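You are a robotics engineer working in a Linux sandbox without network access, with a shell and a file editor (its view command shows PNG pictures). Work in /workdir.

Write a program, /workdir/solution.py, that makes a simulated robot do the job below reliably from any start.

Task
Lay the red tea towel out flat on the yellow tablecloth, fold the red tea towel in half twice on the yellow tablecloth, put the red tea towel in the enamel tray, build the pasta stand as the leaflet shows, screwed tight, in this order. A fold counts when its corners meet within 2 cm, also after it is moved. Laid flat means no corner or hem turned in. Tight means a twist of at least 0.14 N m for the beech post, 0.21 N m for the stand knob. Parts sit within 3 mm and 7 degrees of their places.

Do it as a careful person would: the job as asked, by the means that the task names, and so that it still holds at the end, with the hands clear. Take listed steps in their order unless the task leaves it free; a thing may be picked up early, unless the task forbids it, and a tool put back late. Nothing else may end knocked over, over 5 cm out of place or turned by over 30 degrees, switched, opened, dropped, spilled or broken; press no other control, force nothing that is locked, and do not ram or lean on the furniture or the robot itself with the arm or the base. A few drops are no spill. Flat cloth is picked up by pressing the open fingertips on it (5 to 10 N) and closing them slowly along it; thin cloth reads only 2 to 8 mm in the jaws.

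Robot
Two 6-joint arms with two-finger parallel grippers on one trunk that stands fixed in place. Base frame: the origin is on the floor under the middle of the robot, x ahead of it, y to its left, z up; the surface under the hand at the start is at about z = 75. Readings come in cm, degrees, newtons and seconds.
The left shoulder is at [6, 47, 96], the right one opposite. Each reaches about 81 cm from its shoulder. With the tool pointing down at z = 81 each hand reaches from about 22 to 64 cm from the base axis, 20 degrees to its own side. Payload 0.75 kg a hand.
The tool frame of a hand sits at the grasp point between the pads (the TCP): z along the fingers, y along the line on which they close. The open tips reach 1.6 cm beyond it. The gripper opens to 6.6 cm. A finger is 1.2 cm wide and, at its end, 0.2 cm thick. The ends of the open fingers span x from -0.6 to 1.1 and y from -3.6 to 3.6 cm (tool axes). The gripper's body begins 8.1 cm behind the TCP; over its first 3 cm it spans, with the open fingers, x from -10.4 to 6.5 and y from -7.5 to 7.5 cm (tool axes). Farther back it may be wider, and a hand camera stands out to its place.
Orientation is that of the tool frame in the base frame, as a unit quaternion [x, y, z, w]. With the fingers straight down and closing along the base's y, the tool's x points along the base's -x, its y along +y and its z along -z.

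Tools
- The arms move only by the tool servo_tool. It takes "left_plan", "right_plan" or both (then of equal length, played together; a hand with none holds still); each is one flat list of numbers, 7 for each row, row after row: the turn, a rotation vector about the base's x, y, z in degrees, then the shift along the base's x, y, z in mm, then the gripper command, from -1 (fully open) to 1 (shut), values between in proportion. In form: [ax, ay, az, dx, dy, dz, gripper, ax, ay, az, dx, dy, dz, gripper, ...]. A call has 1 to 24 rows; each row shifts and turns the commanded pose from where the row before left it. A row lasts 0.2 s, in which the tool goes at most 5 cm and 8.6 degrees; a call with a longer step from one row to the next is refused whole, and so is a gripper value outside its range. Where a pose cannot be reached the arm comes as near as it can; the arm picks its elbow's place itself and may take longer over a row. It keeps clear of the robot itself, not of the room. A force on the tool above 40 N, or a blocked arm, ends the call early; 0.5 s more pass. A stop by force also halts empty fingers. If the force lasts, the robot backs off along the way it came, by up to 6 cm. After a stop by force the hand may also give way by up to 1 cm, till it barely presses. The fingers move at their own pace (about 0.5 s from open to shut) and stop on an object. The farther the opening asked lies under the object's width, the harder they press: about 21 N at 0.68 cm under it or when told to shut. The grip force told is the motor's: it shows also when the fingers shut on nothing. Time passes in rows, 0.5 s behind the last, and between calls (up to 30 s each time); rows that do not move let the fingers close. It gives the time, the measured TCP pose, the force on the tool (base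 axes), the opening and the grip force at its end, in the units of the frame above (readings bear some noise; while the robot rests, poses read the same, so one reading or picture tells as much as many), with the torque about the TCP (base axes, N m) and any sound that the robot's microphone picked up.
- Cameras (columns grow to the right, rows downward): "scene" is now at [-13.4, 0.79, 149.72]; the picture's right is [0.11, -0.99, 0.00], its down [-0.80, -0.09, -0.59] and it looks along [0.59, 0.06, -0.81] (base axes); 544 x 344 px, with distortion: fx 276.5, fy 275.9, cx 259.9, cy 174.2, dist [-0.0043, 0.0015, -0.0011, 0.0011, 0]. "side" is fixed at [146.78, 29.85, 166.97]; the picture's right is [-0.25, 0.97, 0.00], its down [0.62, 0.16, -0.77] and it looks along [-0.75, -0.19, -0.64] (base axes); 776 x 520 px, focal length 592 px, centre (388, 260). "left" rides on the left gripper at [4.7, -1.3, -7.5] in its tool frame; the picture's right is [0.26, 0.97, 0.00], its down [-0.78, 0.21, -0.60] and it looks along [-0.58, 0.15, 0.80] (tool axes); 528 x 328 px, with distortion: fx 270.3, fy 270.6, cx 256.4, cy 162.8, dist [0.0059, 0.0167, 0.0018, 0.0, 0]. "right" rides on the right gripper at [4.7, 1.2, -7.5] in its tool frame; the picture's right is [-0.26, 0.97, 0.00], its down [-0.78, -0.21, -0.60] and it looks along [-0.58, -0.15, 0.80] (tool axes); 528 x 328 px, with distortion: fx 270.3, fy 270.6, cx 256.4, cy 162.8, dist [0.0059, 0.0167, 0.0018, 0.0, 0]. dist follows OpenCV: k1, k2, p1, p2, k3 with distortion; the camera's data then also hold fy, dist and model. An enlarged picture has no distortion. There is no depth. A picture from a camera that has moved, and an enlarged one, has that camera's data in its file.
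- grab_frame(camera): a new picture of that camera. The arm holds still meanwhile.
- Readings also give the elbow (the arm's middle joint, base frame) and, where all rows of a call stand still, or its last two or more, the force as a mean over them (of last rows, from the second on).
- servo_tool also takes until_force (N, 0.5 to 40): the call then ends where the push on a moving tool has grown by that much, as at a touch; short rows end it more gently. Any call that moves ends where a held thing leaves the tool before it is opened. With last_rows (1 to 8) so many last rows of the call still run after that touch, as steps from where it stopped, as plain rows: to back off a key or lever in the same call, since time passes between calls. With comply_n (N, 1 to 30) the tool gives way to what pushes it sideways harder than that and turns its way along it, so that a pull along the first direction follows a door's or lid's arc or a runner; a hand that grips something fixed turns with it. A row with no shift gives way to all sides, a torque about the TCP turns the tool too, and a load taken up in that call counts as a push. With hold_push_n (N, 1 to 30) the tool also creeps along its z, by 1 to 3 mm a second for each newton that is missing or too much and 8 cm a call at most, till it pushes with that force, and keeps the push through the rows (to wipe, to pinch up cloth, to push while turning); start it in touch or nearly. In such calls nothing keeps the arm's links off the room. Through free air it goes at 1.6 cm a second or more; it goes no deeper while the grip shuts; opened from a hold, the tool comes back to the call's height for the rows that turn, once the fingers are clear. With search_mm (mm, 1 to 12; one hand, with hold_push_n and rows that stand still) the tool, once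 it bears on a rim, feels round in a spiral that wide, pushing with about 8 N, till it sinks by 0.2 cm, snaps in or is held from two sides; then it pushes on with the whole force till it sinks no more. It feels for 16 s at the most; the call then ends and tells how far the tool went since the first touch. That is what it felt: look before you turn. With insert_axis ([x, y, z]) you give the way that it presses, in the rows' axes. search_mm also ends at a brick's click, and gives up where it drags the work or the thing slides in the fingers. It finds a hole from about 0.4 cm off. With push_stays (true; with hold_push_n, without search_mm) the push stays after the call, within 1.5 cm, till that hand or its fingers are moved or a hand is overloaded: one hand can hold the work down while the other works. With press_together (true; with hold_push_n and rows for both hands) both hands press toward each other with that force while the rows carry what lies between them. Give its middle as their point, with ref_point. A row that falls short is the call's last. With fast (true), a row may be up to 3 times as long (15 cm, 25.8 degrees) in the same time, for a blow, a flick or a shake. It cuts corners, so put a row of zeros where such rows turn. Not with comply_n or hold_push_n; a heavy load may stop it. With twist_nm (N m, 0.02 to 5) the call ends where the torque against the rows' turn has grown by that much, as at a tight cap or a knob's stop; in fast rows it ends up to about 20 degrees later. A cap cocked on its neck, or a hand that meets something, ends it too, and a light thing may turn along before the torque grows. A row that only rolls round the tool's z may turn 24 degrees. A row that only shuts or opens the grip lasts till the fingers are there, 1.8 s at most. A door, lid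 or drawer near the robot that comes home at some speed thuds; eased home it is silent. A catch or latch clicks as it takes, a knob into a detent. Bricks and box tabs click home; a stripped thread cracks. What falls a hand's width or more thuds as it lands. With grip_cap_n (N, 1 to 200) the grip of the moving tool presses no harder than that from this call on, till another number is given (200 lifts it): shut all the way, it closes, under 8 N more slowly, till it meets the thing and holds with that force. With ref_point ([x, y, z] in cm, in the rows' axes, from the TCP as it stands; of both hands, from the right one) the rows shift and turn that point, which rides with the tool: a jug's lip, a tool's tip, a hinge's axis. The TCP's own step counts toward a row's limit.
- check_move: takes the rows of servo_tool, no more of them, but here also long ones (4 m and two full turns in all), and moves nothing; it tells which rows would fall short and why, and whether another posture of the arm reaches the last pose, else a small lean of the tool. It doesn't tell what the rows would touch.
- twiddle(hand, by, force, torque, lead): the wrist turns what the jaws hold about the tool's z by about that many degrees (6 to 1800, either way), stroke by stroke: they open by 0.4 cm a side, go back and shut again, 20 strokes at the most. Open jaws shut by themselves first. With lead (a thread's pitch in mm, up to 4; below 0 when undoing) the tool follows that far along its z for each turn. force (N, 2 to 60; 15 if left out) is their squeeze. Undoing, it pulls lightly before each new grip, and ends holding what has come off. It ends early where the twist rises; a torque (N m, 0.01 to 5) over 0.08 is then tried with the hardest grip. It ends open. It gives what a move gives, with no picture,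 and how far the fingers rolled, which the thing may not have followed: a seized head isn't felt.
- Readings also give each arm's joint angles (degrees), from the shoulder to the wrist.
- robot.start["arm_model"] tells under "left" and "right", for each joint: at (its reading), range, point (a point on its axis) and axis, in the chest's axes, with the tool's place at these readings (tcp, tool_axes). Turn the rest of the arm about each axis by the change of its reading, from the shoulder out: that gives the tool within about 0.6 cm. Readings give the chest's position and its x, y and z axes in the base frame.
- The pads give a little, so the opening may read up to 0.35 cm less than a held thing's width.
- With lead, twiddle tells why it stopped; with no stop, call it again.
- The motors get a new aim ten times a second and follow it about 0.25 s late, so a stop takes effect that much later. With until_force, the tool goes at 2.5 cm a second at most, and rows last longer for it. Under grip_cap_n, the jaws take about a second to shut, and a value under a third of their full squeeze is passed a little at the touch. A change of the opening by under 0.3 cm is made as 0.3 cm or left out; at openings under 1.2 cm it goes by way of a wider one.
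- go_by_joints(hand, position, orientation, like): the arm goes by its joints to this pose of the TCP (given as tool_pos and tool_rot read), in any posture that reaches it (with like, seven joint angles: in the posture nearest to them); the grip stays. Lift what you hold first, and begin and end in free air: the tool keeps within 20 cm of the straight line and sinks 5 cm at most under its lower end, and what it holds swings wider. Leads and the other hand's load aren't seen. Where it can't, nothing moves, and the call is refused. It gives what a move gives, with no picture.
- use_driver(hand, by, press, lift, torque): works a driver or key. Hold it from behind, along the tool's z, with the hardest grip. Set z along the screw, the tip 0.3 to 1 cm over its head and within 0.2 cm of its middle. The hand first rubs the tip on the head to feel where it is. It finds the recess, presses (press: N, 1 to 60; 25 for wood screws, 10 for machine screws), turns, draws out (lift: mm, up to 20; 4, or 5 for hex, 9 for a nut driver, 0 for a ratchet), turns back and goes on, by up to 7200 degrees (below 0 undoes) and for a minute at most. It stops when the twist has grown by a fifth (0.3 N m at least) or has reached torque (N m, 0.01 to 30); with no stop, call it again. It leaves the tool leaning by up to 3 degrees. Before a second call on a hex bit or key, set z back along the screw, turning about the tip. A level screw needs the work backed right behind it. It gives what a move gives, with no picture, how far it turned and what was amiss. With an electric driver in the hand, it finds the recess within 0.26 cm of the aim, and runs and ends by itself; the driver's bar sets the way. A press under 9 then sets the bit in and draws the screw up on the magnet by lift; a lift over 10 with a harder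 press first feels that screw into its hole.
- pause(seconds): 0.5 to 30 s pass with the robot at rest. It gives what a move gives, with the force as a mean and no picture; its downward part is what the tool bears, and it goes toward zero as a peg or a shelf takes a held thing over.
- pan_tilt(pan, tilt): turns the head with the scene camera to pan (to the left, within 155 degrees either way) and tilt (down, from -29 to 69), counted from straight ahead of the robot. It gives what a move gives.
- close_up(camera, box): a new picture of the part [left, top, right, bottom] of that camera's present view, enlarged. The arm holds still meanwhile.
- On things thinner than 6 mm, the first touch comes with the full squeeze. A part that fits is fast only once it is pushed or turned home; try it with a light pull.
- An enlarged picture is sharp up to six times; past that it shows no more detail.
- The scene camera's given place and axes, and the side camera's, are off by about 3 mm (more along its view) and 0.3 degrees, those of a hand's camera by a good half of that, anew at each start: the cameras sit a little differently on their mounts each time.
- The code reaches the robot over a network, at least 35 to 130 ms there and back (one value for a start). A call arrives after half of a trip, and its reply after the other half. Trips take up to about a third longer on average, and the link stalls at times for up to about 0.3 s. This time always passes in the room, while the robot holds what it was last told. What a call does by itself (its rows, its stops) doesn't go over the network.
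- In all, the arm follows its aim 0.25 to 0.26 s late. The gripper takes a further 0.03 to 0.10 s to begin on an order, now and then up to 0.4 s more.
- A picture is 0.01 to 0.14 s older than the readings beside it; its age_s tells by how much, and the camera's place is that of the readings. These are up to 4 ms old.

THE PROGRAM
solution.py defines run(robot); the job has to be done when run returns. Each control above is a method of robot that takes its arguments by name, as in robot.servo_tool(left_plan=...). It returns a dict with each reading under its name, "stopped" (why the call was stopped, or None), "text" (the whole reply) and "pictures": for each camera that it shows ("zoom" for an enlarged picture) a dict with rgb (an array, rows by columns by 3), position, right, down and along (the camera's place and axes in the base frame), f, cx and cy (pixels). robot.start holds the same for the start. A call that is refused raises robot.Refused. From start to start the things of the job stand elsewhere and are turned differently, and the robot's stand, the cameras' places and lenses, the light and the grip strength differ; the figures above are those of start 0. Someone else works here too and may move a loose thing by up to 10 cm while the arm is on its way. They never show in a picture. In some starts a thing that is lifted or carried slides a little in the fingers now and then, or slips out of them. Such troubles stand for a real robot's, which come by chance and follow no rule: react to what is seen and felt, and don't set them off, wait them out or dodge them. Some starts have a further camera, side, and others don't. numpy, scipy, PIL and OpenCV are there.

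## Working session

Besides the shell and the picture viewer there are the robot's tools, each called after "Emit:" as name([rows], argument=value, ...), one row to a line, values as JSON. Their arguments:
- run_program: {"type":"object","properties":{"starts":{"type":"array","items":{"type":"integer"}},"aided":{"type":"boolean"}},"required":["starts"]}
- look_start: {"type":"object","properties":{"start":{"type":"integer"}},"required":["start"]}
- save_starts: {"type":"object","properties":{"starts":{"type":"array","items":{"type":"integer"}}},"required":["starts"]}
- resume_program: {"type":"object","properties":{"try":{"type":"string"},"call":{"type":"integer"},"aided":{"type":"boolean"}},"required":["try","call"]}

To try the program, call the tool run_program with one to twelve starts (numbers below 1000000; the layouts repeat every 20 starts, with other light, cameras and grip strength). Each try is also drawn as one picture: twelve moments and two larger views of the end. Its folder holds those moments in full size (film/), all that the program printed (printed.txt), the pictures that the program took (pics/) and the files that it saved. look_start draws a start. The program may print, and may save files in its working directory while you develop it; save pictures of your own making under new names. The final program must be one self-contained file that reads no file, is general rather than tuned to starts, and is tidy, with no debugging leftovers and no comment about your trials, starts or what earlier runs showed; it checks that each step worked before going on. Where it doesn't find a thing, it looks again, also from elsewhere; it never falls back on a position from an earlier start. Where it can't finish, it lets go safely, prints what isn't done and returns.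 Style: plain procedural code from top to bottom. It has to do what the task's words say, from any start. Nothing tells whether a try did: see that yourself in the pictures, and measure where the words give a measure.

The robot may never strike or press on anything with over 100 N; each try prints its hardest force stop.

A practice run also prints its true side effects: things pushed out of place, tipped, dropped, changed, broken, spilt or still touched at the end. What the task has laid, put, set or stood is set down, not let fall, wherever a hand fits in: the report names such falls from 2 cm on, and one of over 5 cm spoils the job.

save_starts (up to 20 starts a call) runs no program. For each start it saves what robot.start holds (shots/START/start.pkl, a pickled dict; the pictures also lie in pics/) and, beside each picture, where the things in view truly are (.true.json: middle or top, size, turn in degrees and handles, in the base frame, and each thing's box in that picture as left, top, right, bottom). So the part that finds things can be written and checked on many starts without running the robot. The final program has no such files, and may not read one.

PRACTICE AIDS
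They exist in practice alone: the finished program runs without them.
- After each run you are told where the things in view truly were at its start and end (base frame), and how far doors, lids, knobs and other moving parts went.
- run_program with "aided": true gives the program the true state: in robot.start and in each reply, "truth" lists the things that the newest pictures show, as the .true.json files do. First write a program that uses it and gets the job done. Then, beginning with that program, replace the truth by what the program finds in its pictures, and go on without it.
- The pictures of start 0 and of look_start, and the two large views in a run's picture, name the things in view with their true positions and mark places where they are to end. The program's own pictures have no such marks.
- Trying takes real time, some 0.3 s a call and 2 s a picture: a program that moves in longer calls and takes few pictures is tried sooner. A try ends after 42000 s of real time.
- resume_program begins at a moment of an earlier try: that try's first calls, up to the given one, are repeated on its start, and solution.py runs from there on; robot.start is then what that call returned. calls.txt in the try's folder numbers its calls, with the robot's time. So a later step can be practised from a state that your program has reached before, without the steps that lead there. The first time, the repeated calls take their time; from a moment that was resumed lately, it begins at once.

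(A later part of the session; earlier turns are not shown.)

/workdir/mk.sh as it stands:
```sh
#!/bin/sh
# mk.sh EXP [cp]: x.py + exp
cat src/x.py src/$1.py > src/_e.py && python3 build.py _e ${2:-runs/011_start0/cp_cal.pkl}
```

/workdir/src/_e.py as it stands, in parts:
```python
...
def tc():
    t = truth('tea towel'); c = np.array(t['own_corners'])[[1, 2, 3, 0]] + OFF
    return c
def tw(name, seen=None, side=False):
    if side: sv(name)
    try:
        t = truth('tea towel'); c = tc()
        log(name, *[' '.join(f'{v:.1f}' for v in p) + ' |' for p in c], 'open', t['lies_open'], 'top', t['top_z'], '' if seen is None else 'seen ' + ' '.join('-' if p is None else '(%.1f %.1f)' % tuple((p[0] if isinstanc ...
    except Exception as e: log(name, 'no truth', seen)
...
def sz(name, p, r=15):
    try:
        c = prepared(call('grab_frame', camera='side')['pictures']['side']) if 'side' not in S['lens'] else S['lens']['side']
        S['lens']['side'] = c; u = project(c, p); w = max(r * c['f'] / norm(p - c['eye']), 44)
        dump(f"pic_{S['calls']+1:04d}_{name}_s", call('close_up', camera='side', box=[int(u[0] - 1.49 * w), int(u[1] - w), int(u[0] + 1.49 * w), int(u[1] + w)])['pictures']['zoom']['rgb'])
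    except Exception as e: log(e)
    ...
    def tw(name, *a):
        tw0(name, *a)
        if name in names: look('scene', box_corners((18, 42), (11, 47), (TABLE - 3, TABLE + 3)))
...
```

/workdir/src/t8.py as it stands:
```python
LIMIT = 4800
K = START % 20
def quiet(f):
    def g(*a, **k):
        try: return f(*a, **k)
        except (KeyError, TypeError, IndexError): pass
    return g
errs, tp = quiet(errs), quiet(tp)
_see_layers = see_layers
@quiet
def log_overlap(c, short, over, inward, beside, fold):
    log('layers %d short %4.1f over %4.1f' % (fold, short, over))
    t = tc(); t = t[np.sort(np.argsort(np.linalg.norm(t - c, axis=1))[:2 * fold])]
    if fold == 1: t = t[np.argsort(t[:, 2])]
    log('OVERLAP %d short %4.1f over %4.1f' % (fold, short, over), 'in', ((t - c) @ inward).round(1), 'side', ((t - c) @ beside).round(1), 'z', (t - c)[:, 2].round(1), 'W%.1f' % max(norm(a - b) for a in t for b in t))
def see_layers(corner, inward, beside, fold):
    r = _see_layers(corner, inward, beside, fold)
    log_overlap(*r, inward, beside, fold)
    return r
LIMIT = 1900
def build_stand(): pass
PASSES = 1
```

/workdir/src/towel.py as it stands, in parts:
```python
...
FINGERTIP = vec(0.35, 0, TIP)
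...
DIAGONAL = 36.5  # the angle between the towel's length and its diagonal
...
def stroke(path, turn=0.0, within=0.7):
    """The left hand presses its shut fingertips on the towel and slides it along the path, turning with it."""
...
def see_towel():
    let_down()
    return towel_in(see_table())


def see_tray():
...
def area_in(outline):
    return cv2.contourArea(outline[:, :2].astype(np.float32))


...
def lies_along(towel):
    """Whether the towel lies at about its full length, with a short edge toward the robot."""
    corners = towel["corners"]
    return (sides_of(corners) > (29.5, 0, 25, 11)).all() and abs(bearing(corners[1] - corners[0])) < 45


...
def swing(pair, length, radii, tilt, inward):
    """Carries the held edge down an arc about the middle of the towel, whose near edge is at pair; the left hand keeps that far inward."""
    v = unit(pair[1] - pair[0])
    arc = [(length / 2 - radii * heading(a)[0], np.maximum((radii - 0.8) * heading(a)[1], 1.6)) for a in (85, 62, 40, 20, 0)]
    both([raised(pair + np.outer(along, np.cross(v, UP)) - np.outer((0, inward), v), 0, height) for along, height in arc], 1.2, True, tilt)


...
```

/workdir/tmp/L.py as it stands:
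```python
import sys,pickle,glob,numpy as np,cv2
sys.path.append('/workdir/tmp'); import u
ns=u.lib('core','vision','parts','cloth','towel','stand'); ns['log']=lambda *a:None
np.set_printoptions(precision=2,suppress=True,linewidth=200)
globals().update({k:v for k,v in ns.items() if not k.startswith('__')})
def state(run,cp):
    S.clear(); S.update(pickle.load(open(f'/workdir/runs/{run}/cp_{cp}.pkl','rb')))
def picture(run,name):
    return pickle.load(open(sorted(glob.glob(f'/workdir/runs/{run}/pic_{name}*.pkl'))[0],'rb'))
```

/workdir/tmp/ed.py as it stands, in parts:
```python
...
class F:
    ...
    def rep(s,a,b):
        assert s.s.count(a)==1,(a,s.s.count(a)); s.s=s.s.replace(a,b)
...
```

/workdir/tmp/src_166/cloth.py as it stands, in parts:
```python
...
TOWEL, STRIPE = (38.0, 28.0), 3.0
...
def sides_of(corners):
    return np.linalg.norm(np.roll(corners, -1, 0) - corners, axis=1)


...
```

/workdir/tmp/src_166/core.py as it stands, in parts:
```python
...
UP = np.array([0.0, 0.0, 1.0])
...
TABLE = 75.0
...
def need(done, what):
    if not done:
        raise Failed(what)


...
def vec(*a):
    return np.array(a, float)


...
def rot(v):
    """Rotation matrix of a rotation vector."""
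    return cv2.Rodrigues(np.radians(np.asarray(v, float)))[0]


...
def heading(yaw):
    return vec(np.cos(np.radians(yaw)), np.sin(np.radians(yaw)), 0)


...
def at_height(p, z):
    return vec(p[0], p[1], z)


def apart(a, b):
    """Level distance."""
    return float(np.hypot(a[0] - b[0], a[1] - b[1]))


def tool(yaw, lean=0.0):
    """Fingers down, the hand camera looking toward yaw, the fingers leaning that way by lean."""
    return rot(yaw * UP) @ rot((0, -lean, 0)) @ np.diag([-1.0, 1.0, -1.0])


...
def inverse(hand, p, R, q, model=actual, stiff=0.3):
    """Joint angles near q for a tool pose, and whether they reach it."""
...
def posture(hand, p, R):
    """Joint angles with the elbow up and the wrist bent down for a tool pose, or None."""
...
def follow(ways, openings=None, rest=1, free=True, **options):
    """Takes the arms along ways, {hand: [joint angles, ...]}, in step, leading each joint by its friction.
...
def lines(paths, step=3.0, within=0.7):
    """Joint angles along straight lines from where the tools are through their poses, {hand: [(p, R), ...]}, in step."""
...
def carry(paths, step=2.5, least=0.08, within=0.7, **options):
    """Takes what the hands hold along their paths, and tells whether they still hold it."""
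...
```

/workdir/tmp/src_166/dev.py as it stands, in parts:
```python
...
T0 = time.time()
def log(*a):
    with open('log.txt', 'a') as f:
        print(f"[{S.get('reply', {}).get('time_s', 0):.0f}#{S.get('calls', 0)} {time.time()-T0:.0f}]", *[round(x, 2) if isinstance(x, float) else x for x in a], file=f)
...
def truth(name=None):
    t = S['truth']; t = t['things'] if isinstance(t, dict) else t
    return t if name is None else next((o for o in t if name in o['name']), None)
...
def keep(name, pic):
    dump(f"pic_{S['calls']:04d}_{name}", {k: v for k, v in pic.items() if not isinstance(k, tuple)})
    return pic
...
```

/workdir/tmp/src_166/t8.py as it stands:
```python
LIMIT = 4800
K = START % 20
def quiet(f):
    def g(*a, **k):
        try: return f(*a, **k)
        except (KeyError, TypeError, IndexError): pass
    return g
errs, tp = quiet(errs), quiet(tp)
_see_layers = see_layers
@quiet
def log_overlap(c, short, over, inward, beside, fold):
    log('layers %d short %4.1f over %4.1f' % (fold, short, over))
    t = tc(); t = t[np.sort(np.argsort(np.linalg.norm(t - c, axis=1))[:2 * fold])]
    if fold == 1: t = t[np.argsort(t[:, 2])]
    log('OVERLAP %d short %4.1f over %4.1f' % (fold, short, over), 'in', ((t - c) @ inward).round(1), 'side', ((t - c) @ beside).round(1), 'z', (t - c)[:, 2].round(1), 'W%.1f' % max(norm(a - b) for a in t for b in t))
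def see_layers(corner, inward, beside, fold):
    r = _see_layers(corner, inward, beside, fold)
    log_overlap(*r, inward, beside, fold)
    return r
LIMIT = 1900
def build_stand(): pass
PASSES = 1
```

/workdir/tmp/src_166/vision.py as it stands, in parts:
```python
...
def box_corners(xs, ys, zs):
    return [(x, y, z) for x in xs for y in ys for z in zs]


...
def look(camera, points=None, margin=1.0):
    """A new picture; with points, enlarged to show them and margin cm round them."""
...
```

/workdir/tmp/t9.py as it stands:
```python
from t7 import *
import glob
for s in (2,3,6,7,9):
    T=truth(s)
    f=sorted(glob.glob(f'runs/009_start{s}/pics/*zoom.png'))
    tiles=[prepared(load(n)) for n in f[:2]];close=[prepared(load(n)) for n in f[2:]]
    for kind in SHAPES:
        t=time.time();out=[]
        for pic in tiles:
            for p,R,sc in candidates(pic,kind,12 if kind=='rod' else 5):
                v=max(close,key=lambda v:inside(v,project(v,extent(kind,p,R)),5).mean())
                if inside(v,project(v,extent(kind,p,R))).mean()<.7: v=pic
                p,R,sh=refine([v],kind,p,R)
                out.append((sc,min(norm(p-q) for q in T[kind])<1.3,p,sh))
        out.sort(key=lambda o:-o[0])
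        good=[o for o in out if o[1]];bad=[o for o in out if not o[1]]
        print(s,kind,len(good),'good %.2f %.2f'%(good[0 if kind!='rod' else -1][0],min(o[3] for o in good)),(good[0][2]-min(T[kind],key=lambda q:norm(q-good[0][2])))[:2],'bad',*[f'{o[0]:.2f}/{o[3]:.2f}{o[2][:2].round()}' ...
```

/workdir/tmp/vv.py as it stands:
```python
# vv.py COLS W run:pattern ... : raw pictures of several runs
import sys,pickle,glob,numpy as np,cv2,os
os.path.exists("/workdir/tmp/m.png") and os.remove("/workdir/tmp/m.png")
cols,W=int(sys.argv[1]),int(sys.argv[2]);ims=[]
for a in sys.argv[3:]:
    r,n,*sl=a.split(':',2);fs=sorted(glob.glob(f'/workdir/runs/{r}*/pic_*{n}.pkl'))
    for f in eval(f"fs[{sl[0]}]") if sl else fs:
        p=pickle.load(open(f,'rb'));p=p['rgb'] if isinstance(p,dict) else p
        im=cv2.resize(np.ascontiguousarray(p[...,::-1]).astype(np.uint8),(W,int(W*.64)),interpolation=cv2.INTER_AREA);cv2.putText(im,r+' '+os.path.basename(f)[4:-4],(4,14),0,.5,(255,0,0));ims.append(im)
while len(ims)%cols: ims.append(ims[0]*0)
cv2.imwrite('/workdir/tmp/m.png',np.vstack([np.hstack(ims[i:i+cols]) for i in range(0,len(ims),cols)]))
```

```bash
cd /workdir && grep -n "REACH\s*=\|REACH,\|^LIMITS\|^RANGE" src/core.py; sed -n '/^def posture/,/^def follow/p' src/core.py | head -60; sed -n '/^def carry/,/^def leaning/p' src/core.py; cat > tmp/nod.py <<'E'
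from L import *
for run in ('167_start399','165_start346','167_start398'):
    state(run,'even2'); side={'399':76.1,'346':71.2,'398':81}[run[-3:]]
    point=vec(31.5,side+.7,74.9)
    for yaw in range(20,70,2):
        R=rot(-75*heading(yaw))@tool(yaw)
        q=posture('left',point+vec(0,1.2,-1.2)-R@FINGERTIP,R)
        if q is not None: break
    print(run,yaw,q)
    for back,up,dip,turn in ((0,3,10,0),(2,9,48,0),(7,25,48,0),(7,25,20,0),(7,25,0,0),(7,25,-20,0),(7,25,-40,0),(7,25,20,20),(7,25,0,25),(7,25,-20,25),(7,25,-40,25),(7,25,0,45),(7,25,-20,45),(7,25,-40,45)):
        r=rot(turn*UP)@rot(dip*heading(10))@R; p=point+vec(0,-back,up)-r@FINGERTIP
        q,ok=inverse('left',p,r,q); print(dip,turn,ok,q.round(),(p-20*r[:,2]).round())
E
cd tmp && python3 nod.py
```

```text
17:REACH = 59.5  # from the shoulder to the wrist
def posture(hand, p, R):
    """Joint angles with the elbow up and the wrist bent down for a tool pose, or None."""
    m = S["model"][hand]
    way = bearing(p - 20 * R[:, 2] - shoulder(hand))
    base = m["at"][0] + wrap(way - bearing(m["point"][4] - m["point"][1])) * np.sign(m["axis"][0][2])
    seeds = [vec(base, 25, 70, 0, 70, roll) for roll in range(-150, 151, 30)]
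    q, reached = inverse(hand, p, R, min(seeds, key=lambda s: norm(rotvec(forward(hand, s)[1] @ R.T))))
    return q if reached and q[2] > 24 and q[4] > 12 and abs(q[3]) < 110 else None


def setup(robot):
    start = robot.start
    S.clear()
    S.update(robot=robot, model={}, errors={}, mount={}, lens={}, q={}, slack={}, grip={}, opening={}, force={}, sights={}, held={},
             built=[], filled=[], strays=set(), misled={}, failures=0)
    origin, axes = vec(*start["chest position"]), np.array(start["chest axes"], float).T
    for hand in HANDS:
        m = start["arm_model"][hand]
        S["model"][hand] = dict(
            at=vec(*m["at"])[JOINTS], range=np.array(m["range"])[JOINTS],
            point=np.array(m["point"])[JOINTS] @ axes.T + origin, axis=unit(np.array(m["axis"])[JOINTS] @ axes.T),
            tcp=axes @ m["tcp"] + origin, axes=Rotation.from_matrix(axes @ np.array(m["tool_axes"]).T).as_matrix())
        S["errors"][hand], S["slack"][hand], S["sights"][hand] = np.zeros(14), np.zeros(6), []
        S["grip"][hand] = start[hand + "_opening"]
    note(start)
    S["aim"] = {hand: forward(hand, S["q"][hand])[1] for hand in HANDS}


def note(reply):
    """Keeps the readings of a reply; the joint angles are sharpened by the finer tool readings."""
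    for hand in HANDS:
        if hand + "_tool_pos" in reply:
            q = vec(*reply[hand + "_joint angles"])[JOINTS]
            p, R, J = forward(hand, q)
            e = np.r_[reply[hand + "_tool_pos"] - p, rotvec(Rotation.from_quat(reply[hand + "_tool_rot"]).as_matrix() @ R.T)]
            weight = vec(5, 5, 5, 1, 1, 1)
            J = J * weight[:, None]
            S["q"][hand] = q + np.linalg.solve(J.T @ J + np.eye(6), J.T @ (e * weight))
            S["opening"][hand] = reply[hand + "_opening"]
            S["force"][hand] = vec(*reply.get(hand + "_mean force", reply[hand + "_contact_force"]))
            S["reply"] = reply
    return reply


def track(reply, args):
    """Follows how the tools are told to stand; a stop sets the aim of both arms to where they are."""
    for hand in HANDS:
        for turn in np.reshape(args.get(hand + "_plan", []), (-1, 7))[:, :3]:
            S["aim"][hand] = rot(turn) @ S["aim"][hand]
        if reply.get("stopped"):
            S["aim"][hand], S["slack"][hand] = forward(hand, S["q"][hand])[1], np.zeros(6)
    return reply


def call(name, **args):
    try:
        return track(note(getattr(S["robot"], name)(**args)), args)
    except S["robot"].Refused as problem:
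        raise Failed(f"the robot refused a call ({problem})") from problem

def carry(paths, step=2.5, least=0.08, within=0.7, **options):
    """Takes what the hands hold along their paths, and tells whether they still hold it."""
    ways = lines(paths, step, within)
    for _ in range(4):
        stopped = follow(ways, **options)["stopped"]
        if not stopped or min(S["opening"][hand] for hand in ways) < least:
            break
        done = int(np.argmin(sum(np.linalg.norm(np.array(way) - S["q"][hand], axis=1) for hand, way in ways.items())))
        ways = {hand: way[min(done + 1, len(way) - 1):] for hand, way in ways.items()}
    return min(S["opening"][hand] for hand in ways) >= least


def straight(hand, poses, step=3.0):
    return lines({hand: poses}, step)[hand]


def move(hand, p, R=None, step=3.0, opening=None, **options):
    R = pose(hand)[1] if R is None else R
    return follow({hand: straight(hand, [(np.array(p, float), R)], step)}, None if opening is None else {hand: opening}, **options)


def shift(hand, by, **options):
    return move(hand, pose(hand)[0] + by, **options)


def drawn_in(hand, p, R, spare=1.0):
    """The point p, drawn level toward the shoulder as far as it takes to reach it."""
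    arm = p - 20 * R[:, 2] - shoulder(hand)
    room = np.sqrt((REACH - spare) ** 2 - arm[2] ** 2)
    return p - at_height(arm, 0) * max(0, 1 - room / apart(arm, ORIGIN))


def outward(hand, p):
    return bearing(p - shoulder(hand))


def leaning(hand, point, R, toward, spare=2.0, grip_point=ORIGIN):
167_start399 40 [-75.92  67.    73.92  53.92  99.26 -61.2 ]
10 0 True [-75.  53.  88.  52.  91. -65.] [19. 92. 87.]
48 0 True [-68.  20. 115.  46.  59. -74.] [ 20.  81. 101.]
48 0 True [-65.  -3. 111.  40.  77. -53.] [ 20.  76. 117.]
20 0 True [-71.  11. 105.  51.  96. -50.] [ 19.  83. 111.]
0 0 True [-73.  21. 103.  59. 107. -45.] [ 18.  86. 105.]
-20 0 True [-74.  30. 104.  68. 116. -40.] [18. 87. 99.]
-40 0 False [-73.  37. 107.  78. 123. -35.] [18. 85. 92.]
20 20 True [-74.   1. 118.  59.  82. -44.] [ 15.  78. 111.]
0 25 True [-79.   8. 122.  71.  90. -45.] [ 13.  79. 105.]
-20 25 True [-80.  18. 124.  80. 101. -46.] [12. 80. 99.]
-40 25 True [-78.  29. 126.  90. 113. -45.] [13. 78. 92.]
0 45 True [-80.  -3. 137.  84.  76. -45.] [ 11.  72. 105.]
-20 45 True [-81.   9. 140.  95.  91. -52.] [10. 72. 99.]
-40 45 True [-78.  23. 141. 104. 107. -56.] [11. 72. 92.]
165_start346 26 [-70.96  66.58  76.5   48.58 102.03 -62.27]
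10 0 True [-70.  52.  90.  46.  93. -64.] [23. 90. 87.]
48 0 True [-61.  18. 116.  36.  62. -61.] [ 25.  78. 103.]
48 0 True [-56.  -4. 110.  33.  84. -42.] [ 25.  73. 119.]
20 0 True [-64.  10. 106.  47. 101. -46.] [ 23.  81. 112.]
0 0 True [-67.  21. 104.  56. 112. -46.] [ 23.  84. 105.]
-20 0 True [-68.  30. 106.  65. 121. -45.] [23. 84. 98.]
-40 0 False [-66.  39. 109.  74. 123. -43.] [23. 83. 91.]
20 20 True [-69.   1. 118.  55.  89. -39.] [ 18.  77. 112.]
0 25 True [-74.   9. 122.  67.  97. -44.] [ 16.  78. 105.]
-20 25 True [-75.  20. 124.  76. 108. -49.] [15. 79. 98.]
-40 25 True [-73.  32. 126.  85. 119. -53.] [16. 77. 91.]
0 45 True [-78.  -2. 137.  78.  84. -43.] [ 12.  72. 105.]
-20 45 True [-80.  12. 140.  88.  98. -54.] [11. 72. 98.]
-40 45 True [-76.  27. 140.  96. 114. -63.] [13. 71. 91.]
167_start398 52 [-78.15  66.5   73.56  58.58  94.37 -53.08]
10 0 True [-77.  53.  87.  57.  87. -59.] [15. 94. 86.]
48 0 True [-72.  23. 114.  55.  57. -78.] [17. 84. 99.]
48 0 True [-69.  -2. 113.  46.  71. -54.] [ 17.  79. 115.]
20 0 True [-74.  12. 105.  55.  90. -45.] [ 16.  85. 111.]
0 0 True [-76.  21. 103.  62. 101. -37.] [ 15.  88. 105.]
-20 0 True [-76.  28. 103.  71. 109. -29.] [ 15.  89. 100.]
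-40 0 True [-76.  34. 106.  80. 117. -21.] [15. 88. 94.]
20 20 True [-76.   1. 120.  63.  74. -40.] [ 13.  79. 111.]
0 25 True [-79.   7. 123.  75.  82. -38.] [ 11.  80. 105.]
-20 25 True [-81.  16. 125.  84.  93. -36.] [ 11.  81. 100.]
-40 25 True [-79.  25. 127.  94. 104. -32.] [11. 80. 94.]
0 45 True [-78.  -5. 138.  90.  65. -40.] [ 11.  73. 105.]
-20 45 True [-80.   6. 141. 101.  81. -43.] [ 10.  73. 100.]
-40 45 True [-77.  18. 142. 112.  97. -43.] [11. 72. 94.]
```

```bash
cd /workdir && python3 tmp/vv.py 3 600 165_start352:0384_left 165_start352:0387_left 165_start352:0390_scene 167_start399:0318_left 167_start399:0321_left 167_start399:0324_scene; grep -h "\] in " runs/16[457]_start*/log.txt | cut -d']' -f2 | awk '{print $4,$8,$12,$16}' | tr '\n' ';'; grep -hE "\] (tray \[|in )" runs/165_start35[278]/log.txt | cut -c1-130
```

```text
75.5 75.7 75.9 76.8;7.88   ;9.6   ;75.5 75.7 76.9 76.7;7.77   ;9.7   ;75.5 76.9 77.2 76.6;7.74   ;9.25   ;75.9 76.0 76.1 76.3;7.95   ;9.4   ;75.5 75.5 78.5 76.1;8.1   ;11.93   ;75.5 77.4 77.4 76.8;7.77   ;9.5   ;76.4 76.6 77.0 76.7;7.66   ;10.28   ;75.6 75.8 76.2 76.0;7.8   ;9.86   ;75.5 75.7 75.7 76.7;7.94   ;8.9   ;77.5 77.8 78.3 77.6;7.83   ;11.7   ;76.1 76.1 76.8 76.8;7.67   ;9.8   ;75.5 75.7 75.9 76.4;8.13   ;8.92   ;75.6 75.7 75.8 76.8;7.77   ;8.9   ;76.3 76.6 77.6 76.8;7.84   ;10.2   ;76.6 77.1 77.8 77.2;7.44   ;9.69   ;75.5 75.7 75.8 76.0;7.86   ;9.43   ;75.5 75.7 76.3 76.8;8.05   ;8.82   ;75.5 75.7 75.8 77.5;7.76   ;9.3   ;76.1 76.1 76.8 76.4;7.64   ;9.74   ;76.5 76.6 77.2 76.6;7.77   ;9.78   ;75.5 76.0 76.3 76.6;7.6   ;8.55   ;76.3 76.7 76.8 76.0;7.91   ;9.85   ;75.6 75.7 75.8 76.4;7.67   ;8.96   ;76.1 76.1 76.3 76.1;7.93   ;9.2   ;76.9 76.9 76.8 76.4;7.79   ;9.89   ;75.9 76.0 76.5 76.2;7.64   ;9.61   ;75.5 75.7 75.8 76.1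;7.68   ;9.23   ;76.7 76.8 76.6 76.8;7.83   ;11.11   ;75.5 75.7 76.7 76.6;7.81   ;9.47   ;[692#390 1444] tray [52.6  61.52 75.  ] 88.2
[712#398 1501] in 45.9 71.2 75.5 | 46.1 70.8 75.7 | 45.2 69.2 75.8 | 47.0 70.0 77.5 | open 0.28 top 77.8 
[715#401 1505] in tray [10.2   7.76  0.  ]
[734#413 1544] in tray [10.56  9.3   0.  ]
[612#333 1208] tray [54.12 56.68 75.  ] 87.0
[632#341 1280] in 46.1 65.8 75.5 | 46.5 65.8 76.0 | 46.3 65.2 76.3 | 47.2 66.0 76.6 | open 0.26 top 78.0 
[635#344 1285] in tray [10.63  7.6   0.  ]
[654#356 1342] in tray [10.7   8.55  0.  ]
[768#419 1575] tray [53.6 62.2 75. ] 86.4
[789#427 1635] in 45.4 70.8 76.3 | 45.6 70.2 76.7 | 45.6 69.2 76.8 | 46.9 70.5 76.0 | open 0.29 top 78.1 
[792#430 1640] in tray [10.47  7.91  0.  ]
[810#442 1683] in tray [11.11  9.85  0.  ]
```

View /workdir/tmp/m.png

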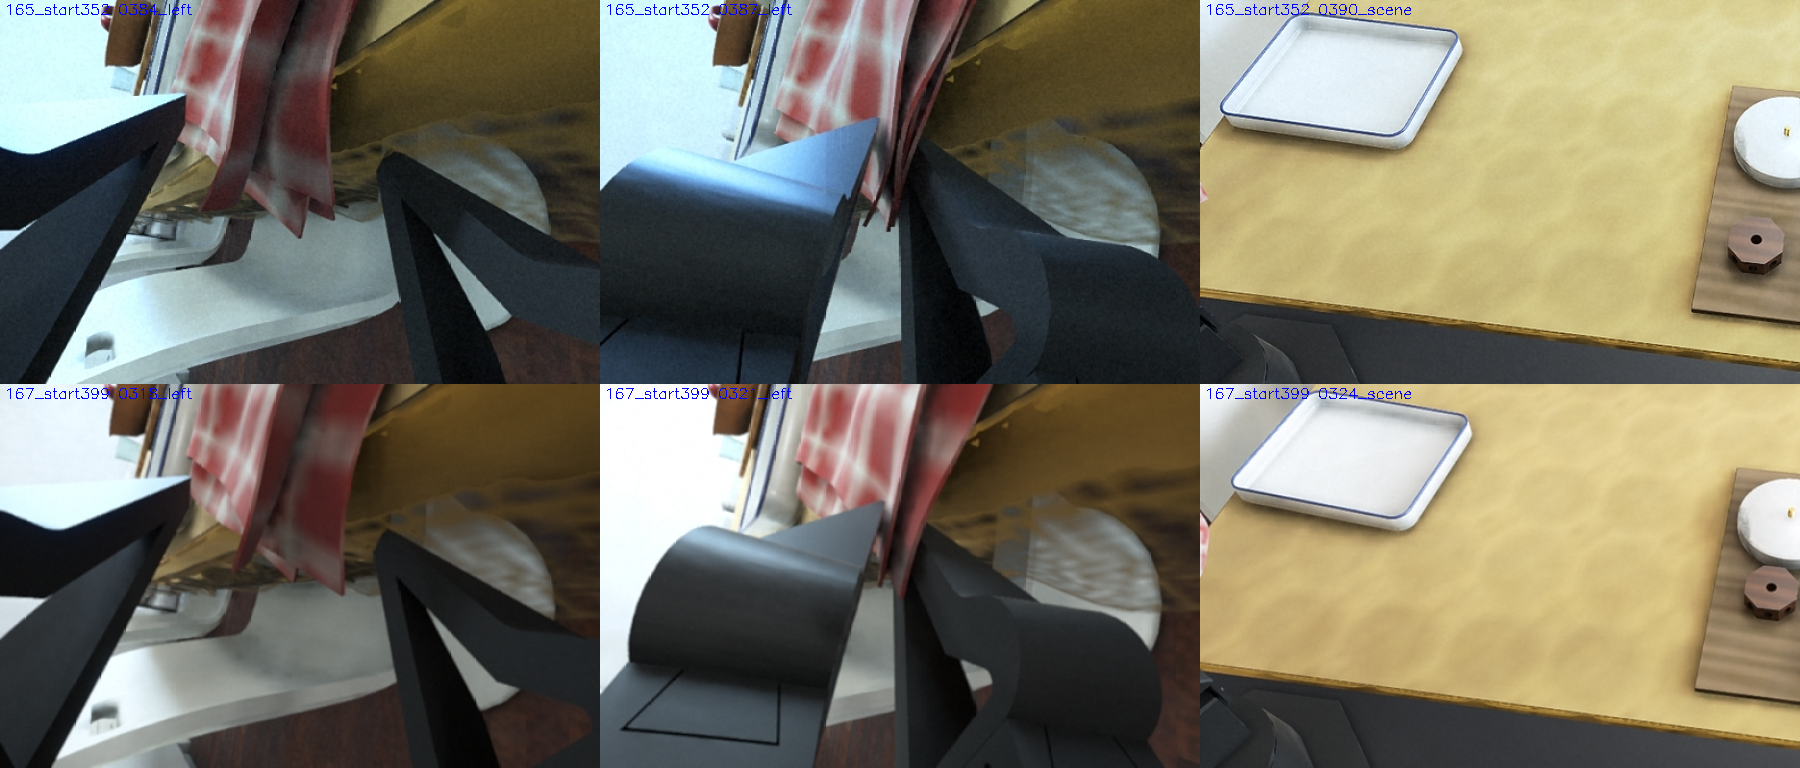

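```bash
cd /workdir && cp -r src tmp/src_167 && cat > tmp/e35.py <<'E'
import sys; sys.path.append('tmp')
from ed import F
with F('towel') as f:
    f.rep('''    short = np.tile(TOWEL, 2) - sides_of(towel["corners"])
    log('flat?', short, towel["cut"], area_in(towel["outline"]) / np.prod(TOWEL))
    return lies_along(towel) and max(towel["cut"].max() - 1.3, short.max() - 2.2) < leeway and area_in(towel["outline"]) > 0.9 * np.prod(TOWEL)
''','''    short, shown = np.tile(TOWEL, 2) - sides_of(towel["corners"]), area_in(towel["outline"]) / np.prod(TOWEL)
    log('flat?', short, towel["cut"], shown)
    short[::2] -= np.clip(70 * (shown - 0.905), 0, 1.7)  # the far corners are seen less surely than the area
    return lies_along(towel) and max(towel["cut"].max() - 1.3, short.max() - 2.2) < leeway and shown > 0.9
''')
    f.rep('follow(lines({hand: path}, 0.6), {hand: 2.2}','follow(lines({hand: path}, 0.6, 2.5), {hand: 2.2}')
    f.rep('np.clip((width + 0.6 - apart(*near)) / 2, 0.3, 1.1)','np.clip(0.25 + (width - apart(*near)) / 3, 0.25, 0.7)')
    f.rep('SPARE[2], (0.55, 0.5), 0.65)','SPARE[2], (0.55, 0.5), (2, 4.85), 0.65)')
    f.rep('spare, within, beyond=0.0):','spare, within, nearest=(2, 2), beyond=0.0):')
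    f.rep('''    A wider swing of the left hand would''','''    The hands land no nearer to the end than nearest.
    A wider swing of the left hand would''')
    f.rep('''    for _ in range(8):
        if excess.min() < -0.6:''','''    widest = length / 2 - vec(*nearest)
    for _ in range(8):
        if excess.min() < -0.6:''')
    f.rep('length / 2 - 7.5, length / 2 - 2)','length / 2 - 7.5, widest)')
    f.rep('even = (excess > -0.55) & (excess < within)','even = (excess > -0.55) & ((excess < within) | (radii == widest))')
    f.rep('swing(pair, length, vec(max(wider[0] + beyond, length / 2 - 5), radii[1] - 0.1), tilt, inward)','swing(pair, length, np.maximum((wider[0] + beyond, radii[1] - 0.1), length / 2 - vec(5, 5.65)), tilt, inward)')
    f.rep('''    path = [(point + vec(0, -back, up), rot(dip * heading(10)) @ R) for back, up, dip in ((0, 3, 10), (2, 9, 48), (7, 25, 48))]
''','''    steps = (0, 3, 10, 0), (2, 9, 48, 0), (7, 25, 48, 0), (7, 25, NOD, 15), (7, 25, NOD, 15), (7, 25, 48, 0)
    path = [(point + vec(0, -back, up), rot(turn * UP) @ rot(dip * heading(10)) @ R) for back, up, dip, turn in steps]
''')
    f.rep('need(carry({"left": [(p - R @ FINGERTIP, R) for p, R in path]}, 1.5), "the towel slipped from the hand")','need(carry({"left": [(p - R @ FINGERTIP, R) for p, R in path]}, 1.5, within=2.5), "the towel slipped from the hand")')
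    f.rep('PASSES = 3 ','NOD = -10\nPASSES = 3 ')
E
python3 tmp/e35.py && python3 - <<'E'
s=open('/workdir/src/t8.py').read().replace('LIMIT = 1900','LIMIT = 2450')
s+='''
NOD = (12, -8, -25)[START % 3]
_lay = lay_in_tray
def lay_in_tray():
    _lay()
    if time.time() - T0 > 2150: return
    try:
        middle, yaw = see_tray(); see_towel(); errs('SETTLED'); tw('settled')
        keep('x', look('scene', box_corners((middle[0] - 13, middle[0] + 3), (middle[1] - 3, middle[1] + 15), (TABLE,))))
        tip = at_height(tc().mean(0), TABLE); start = tip - 5.2 * heading(yaw + DIAGONAL); log('TRAY', middle, yaw, truth('tray'))
        for goal in ((11.2, 8.45, 0), (12.0, 9.25, 0)):
            goal = middle + rot(yaw * UP) @ goal
            stroke([start, start + goal - tip], within=0.3); start, tip = start + goal - tip, goal
            sz('fun', middle, 13); errs('FUNNEL'); tw('funnel')
    except Exception as e: log('exp failed', repr(e))
    raise RuntimeError('time limit: done')
'''
open('/workdir/src/t9.py','w').write(s)
E
./mk.sh t9 && python3 tmp/names.py | grep undefined | grep -v 'in top'; grep -n "def box_corners" -A4 src/*.py | head
```

```text
call 52
src/vision.py:254:def box_corners(xs, ys, zs):
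src/vision.py-255-    return [(x, y, z) for x in xs for y in ys for z in zs]
src/vision.py-256-
src/vision.py-257-
src/vision.py-258-def hand_bodies(hand):
```

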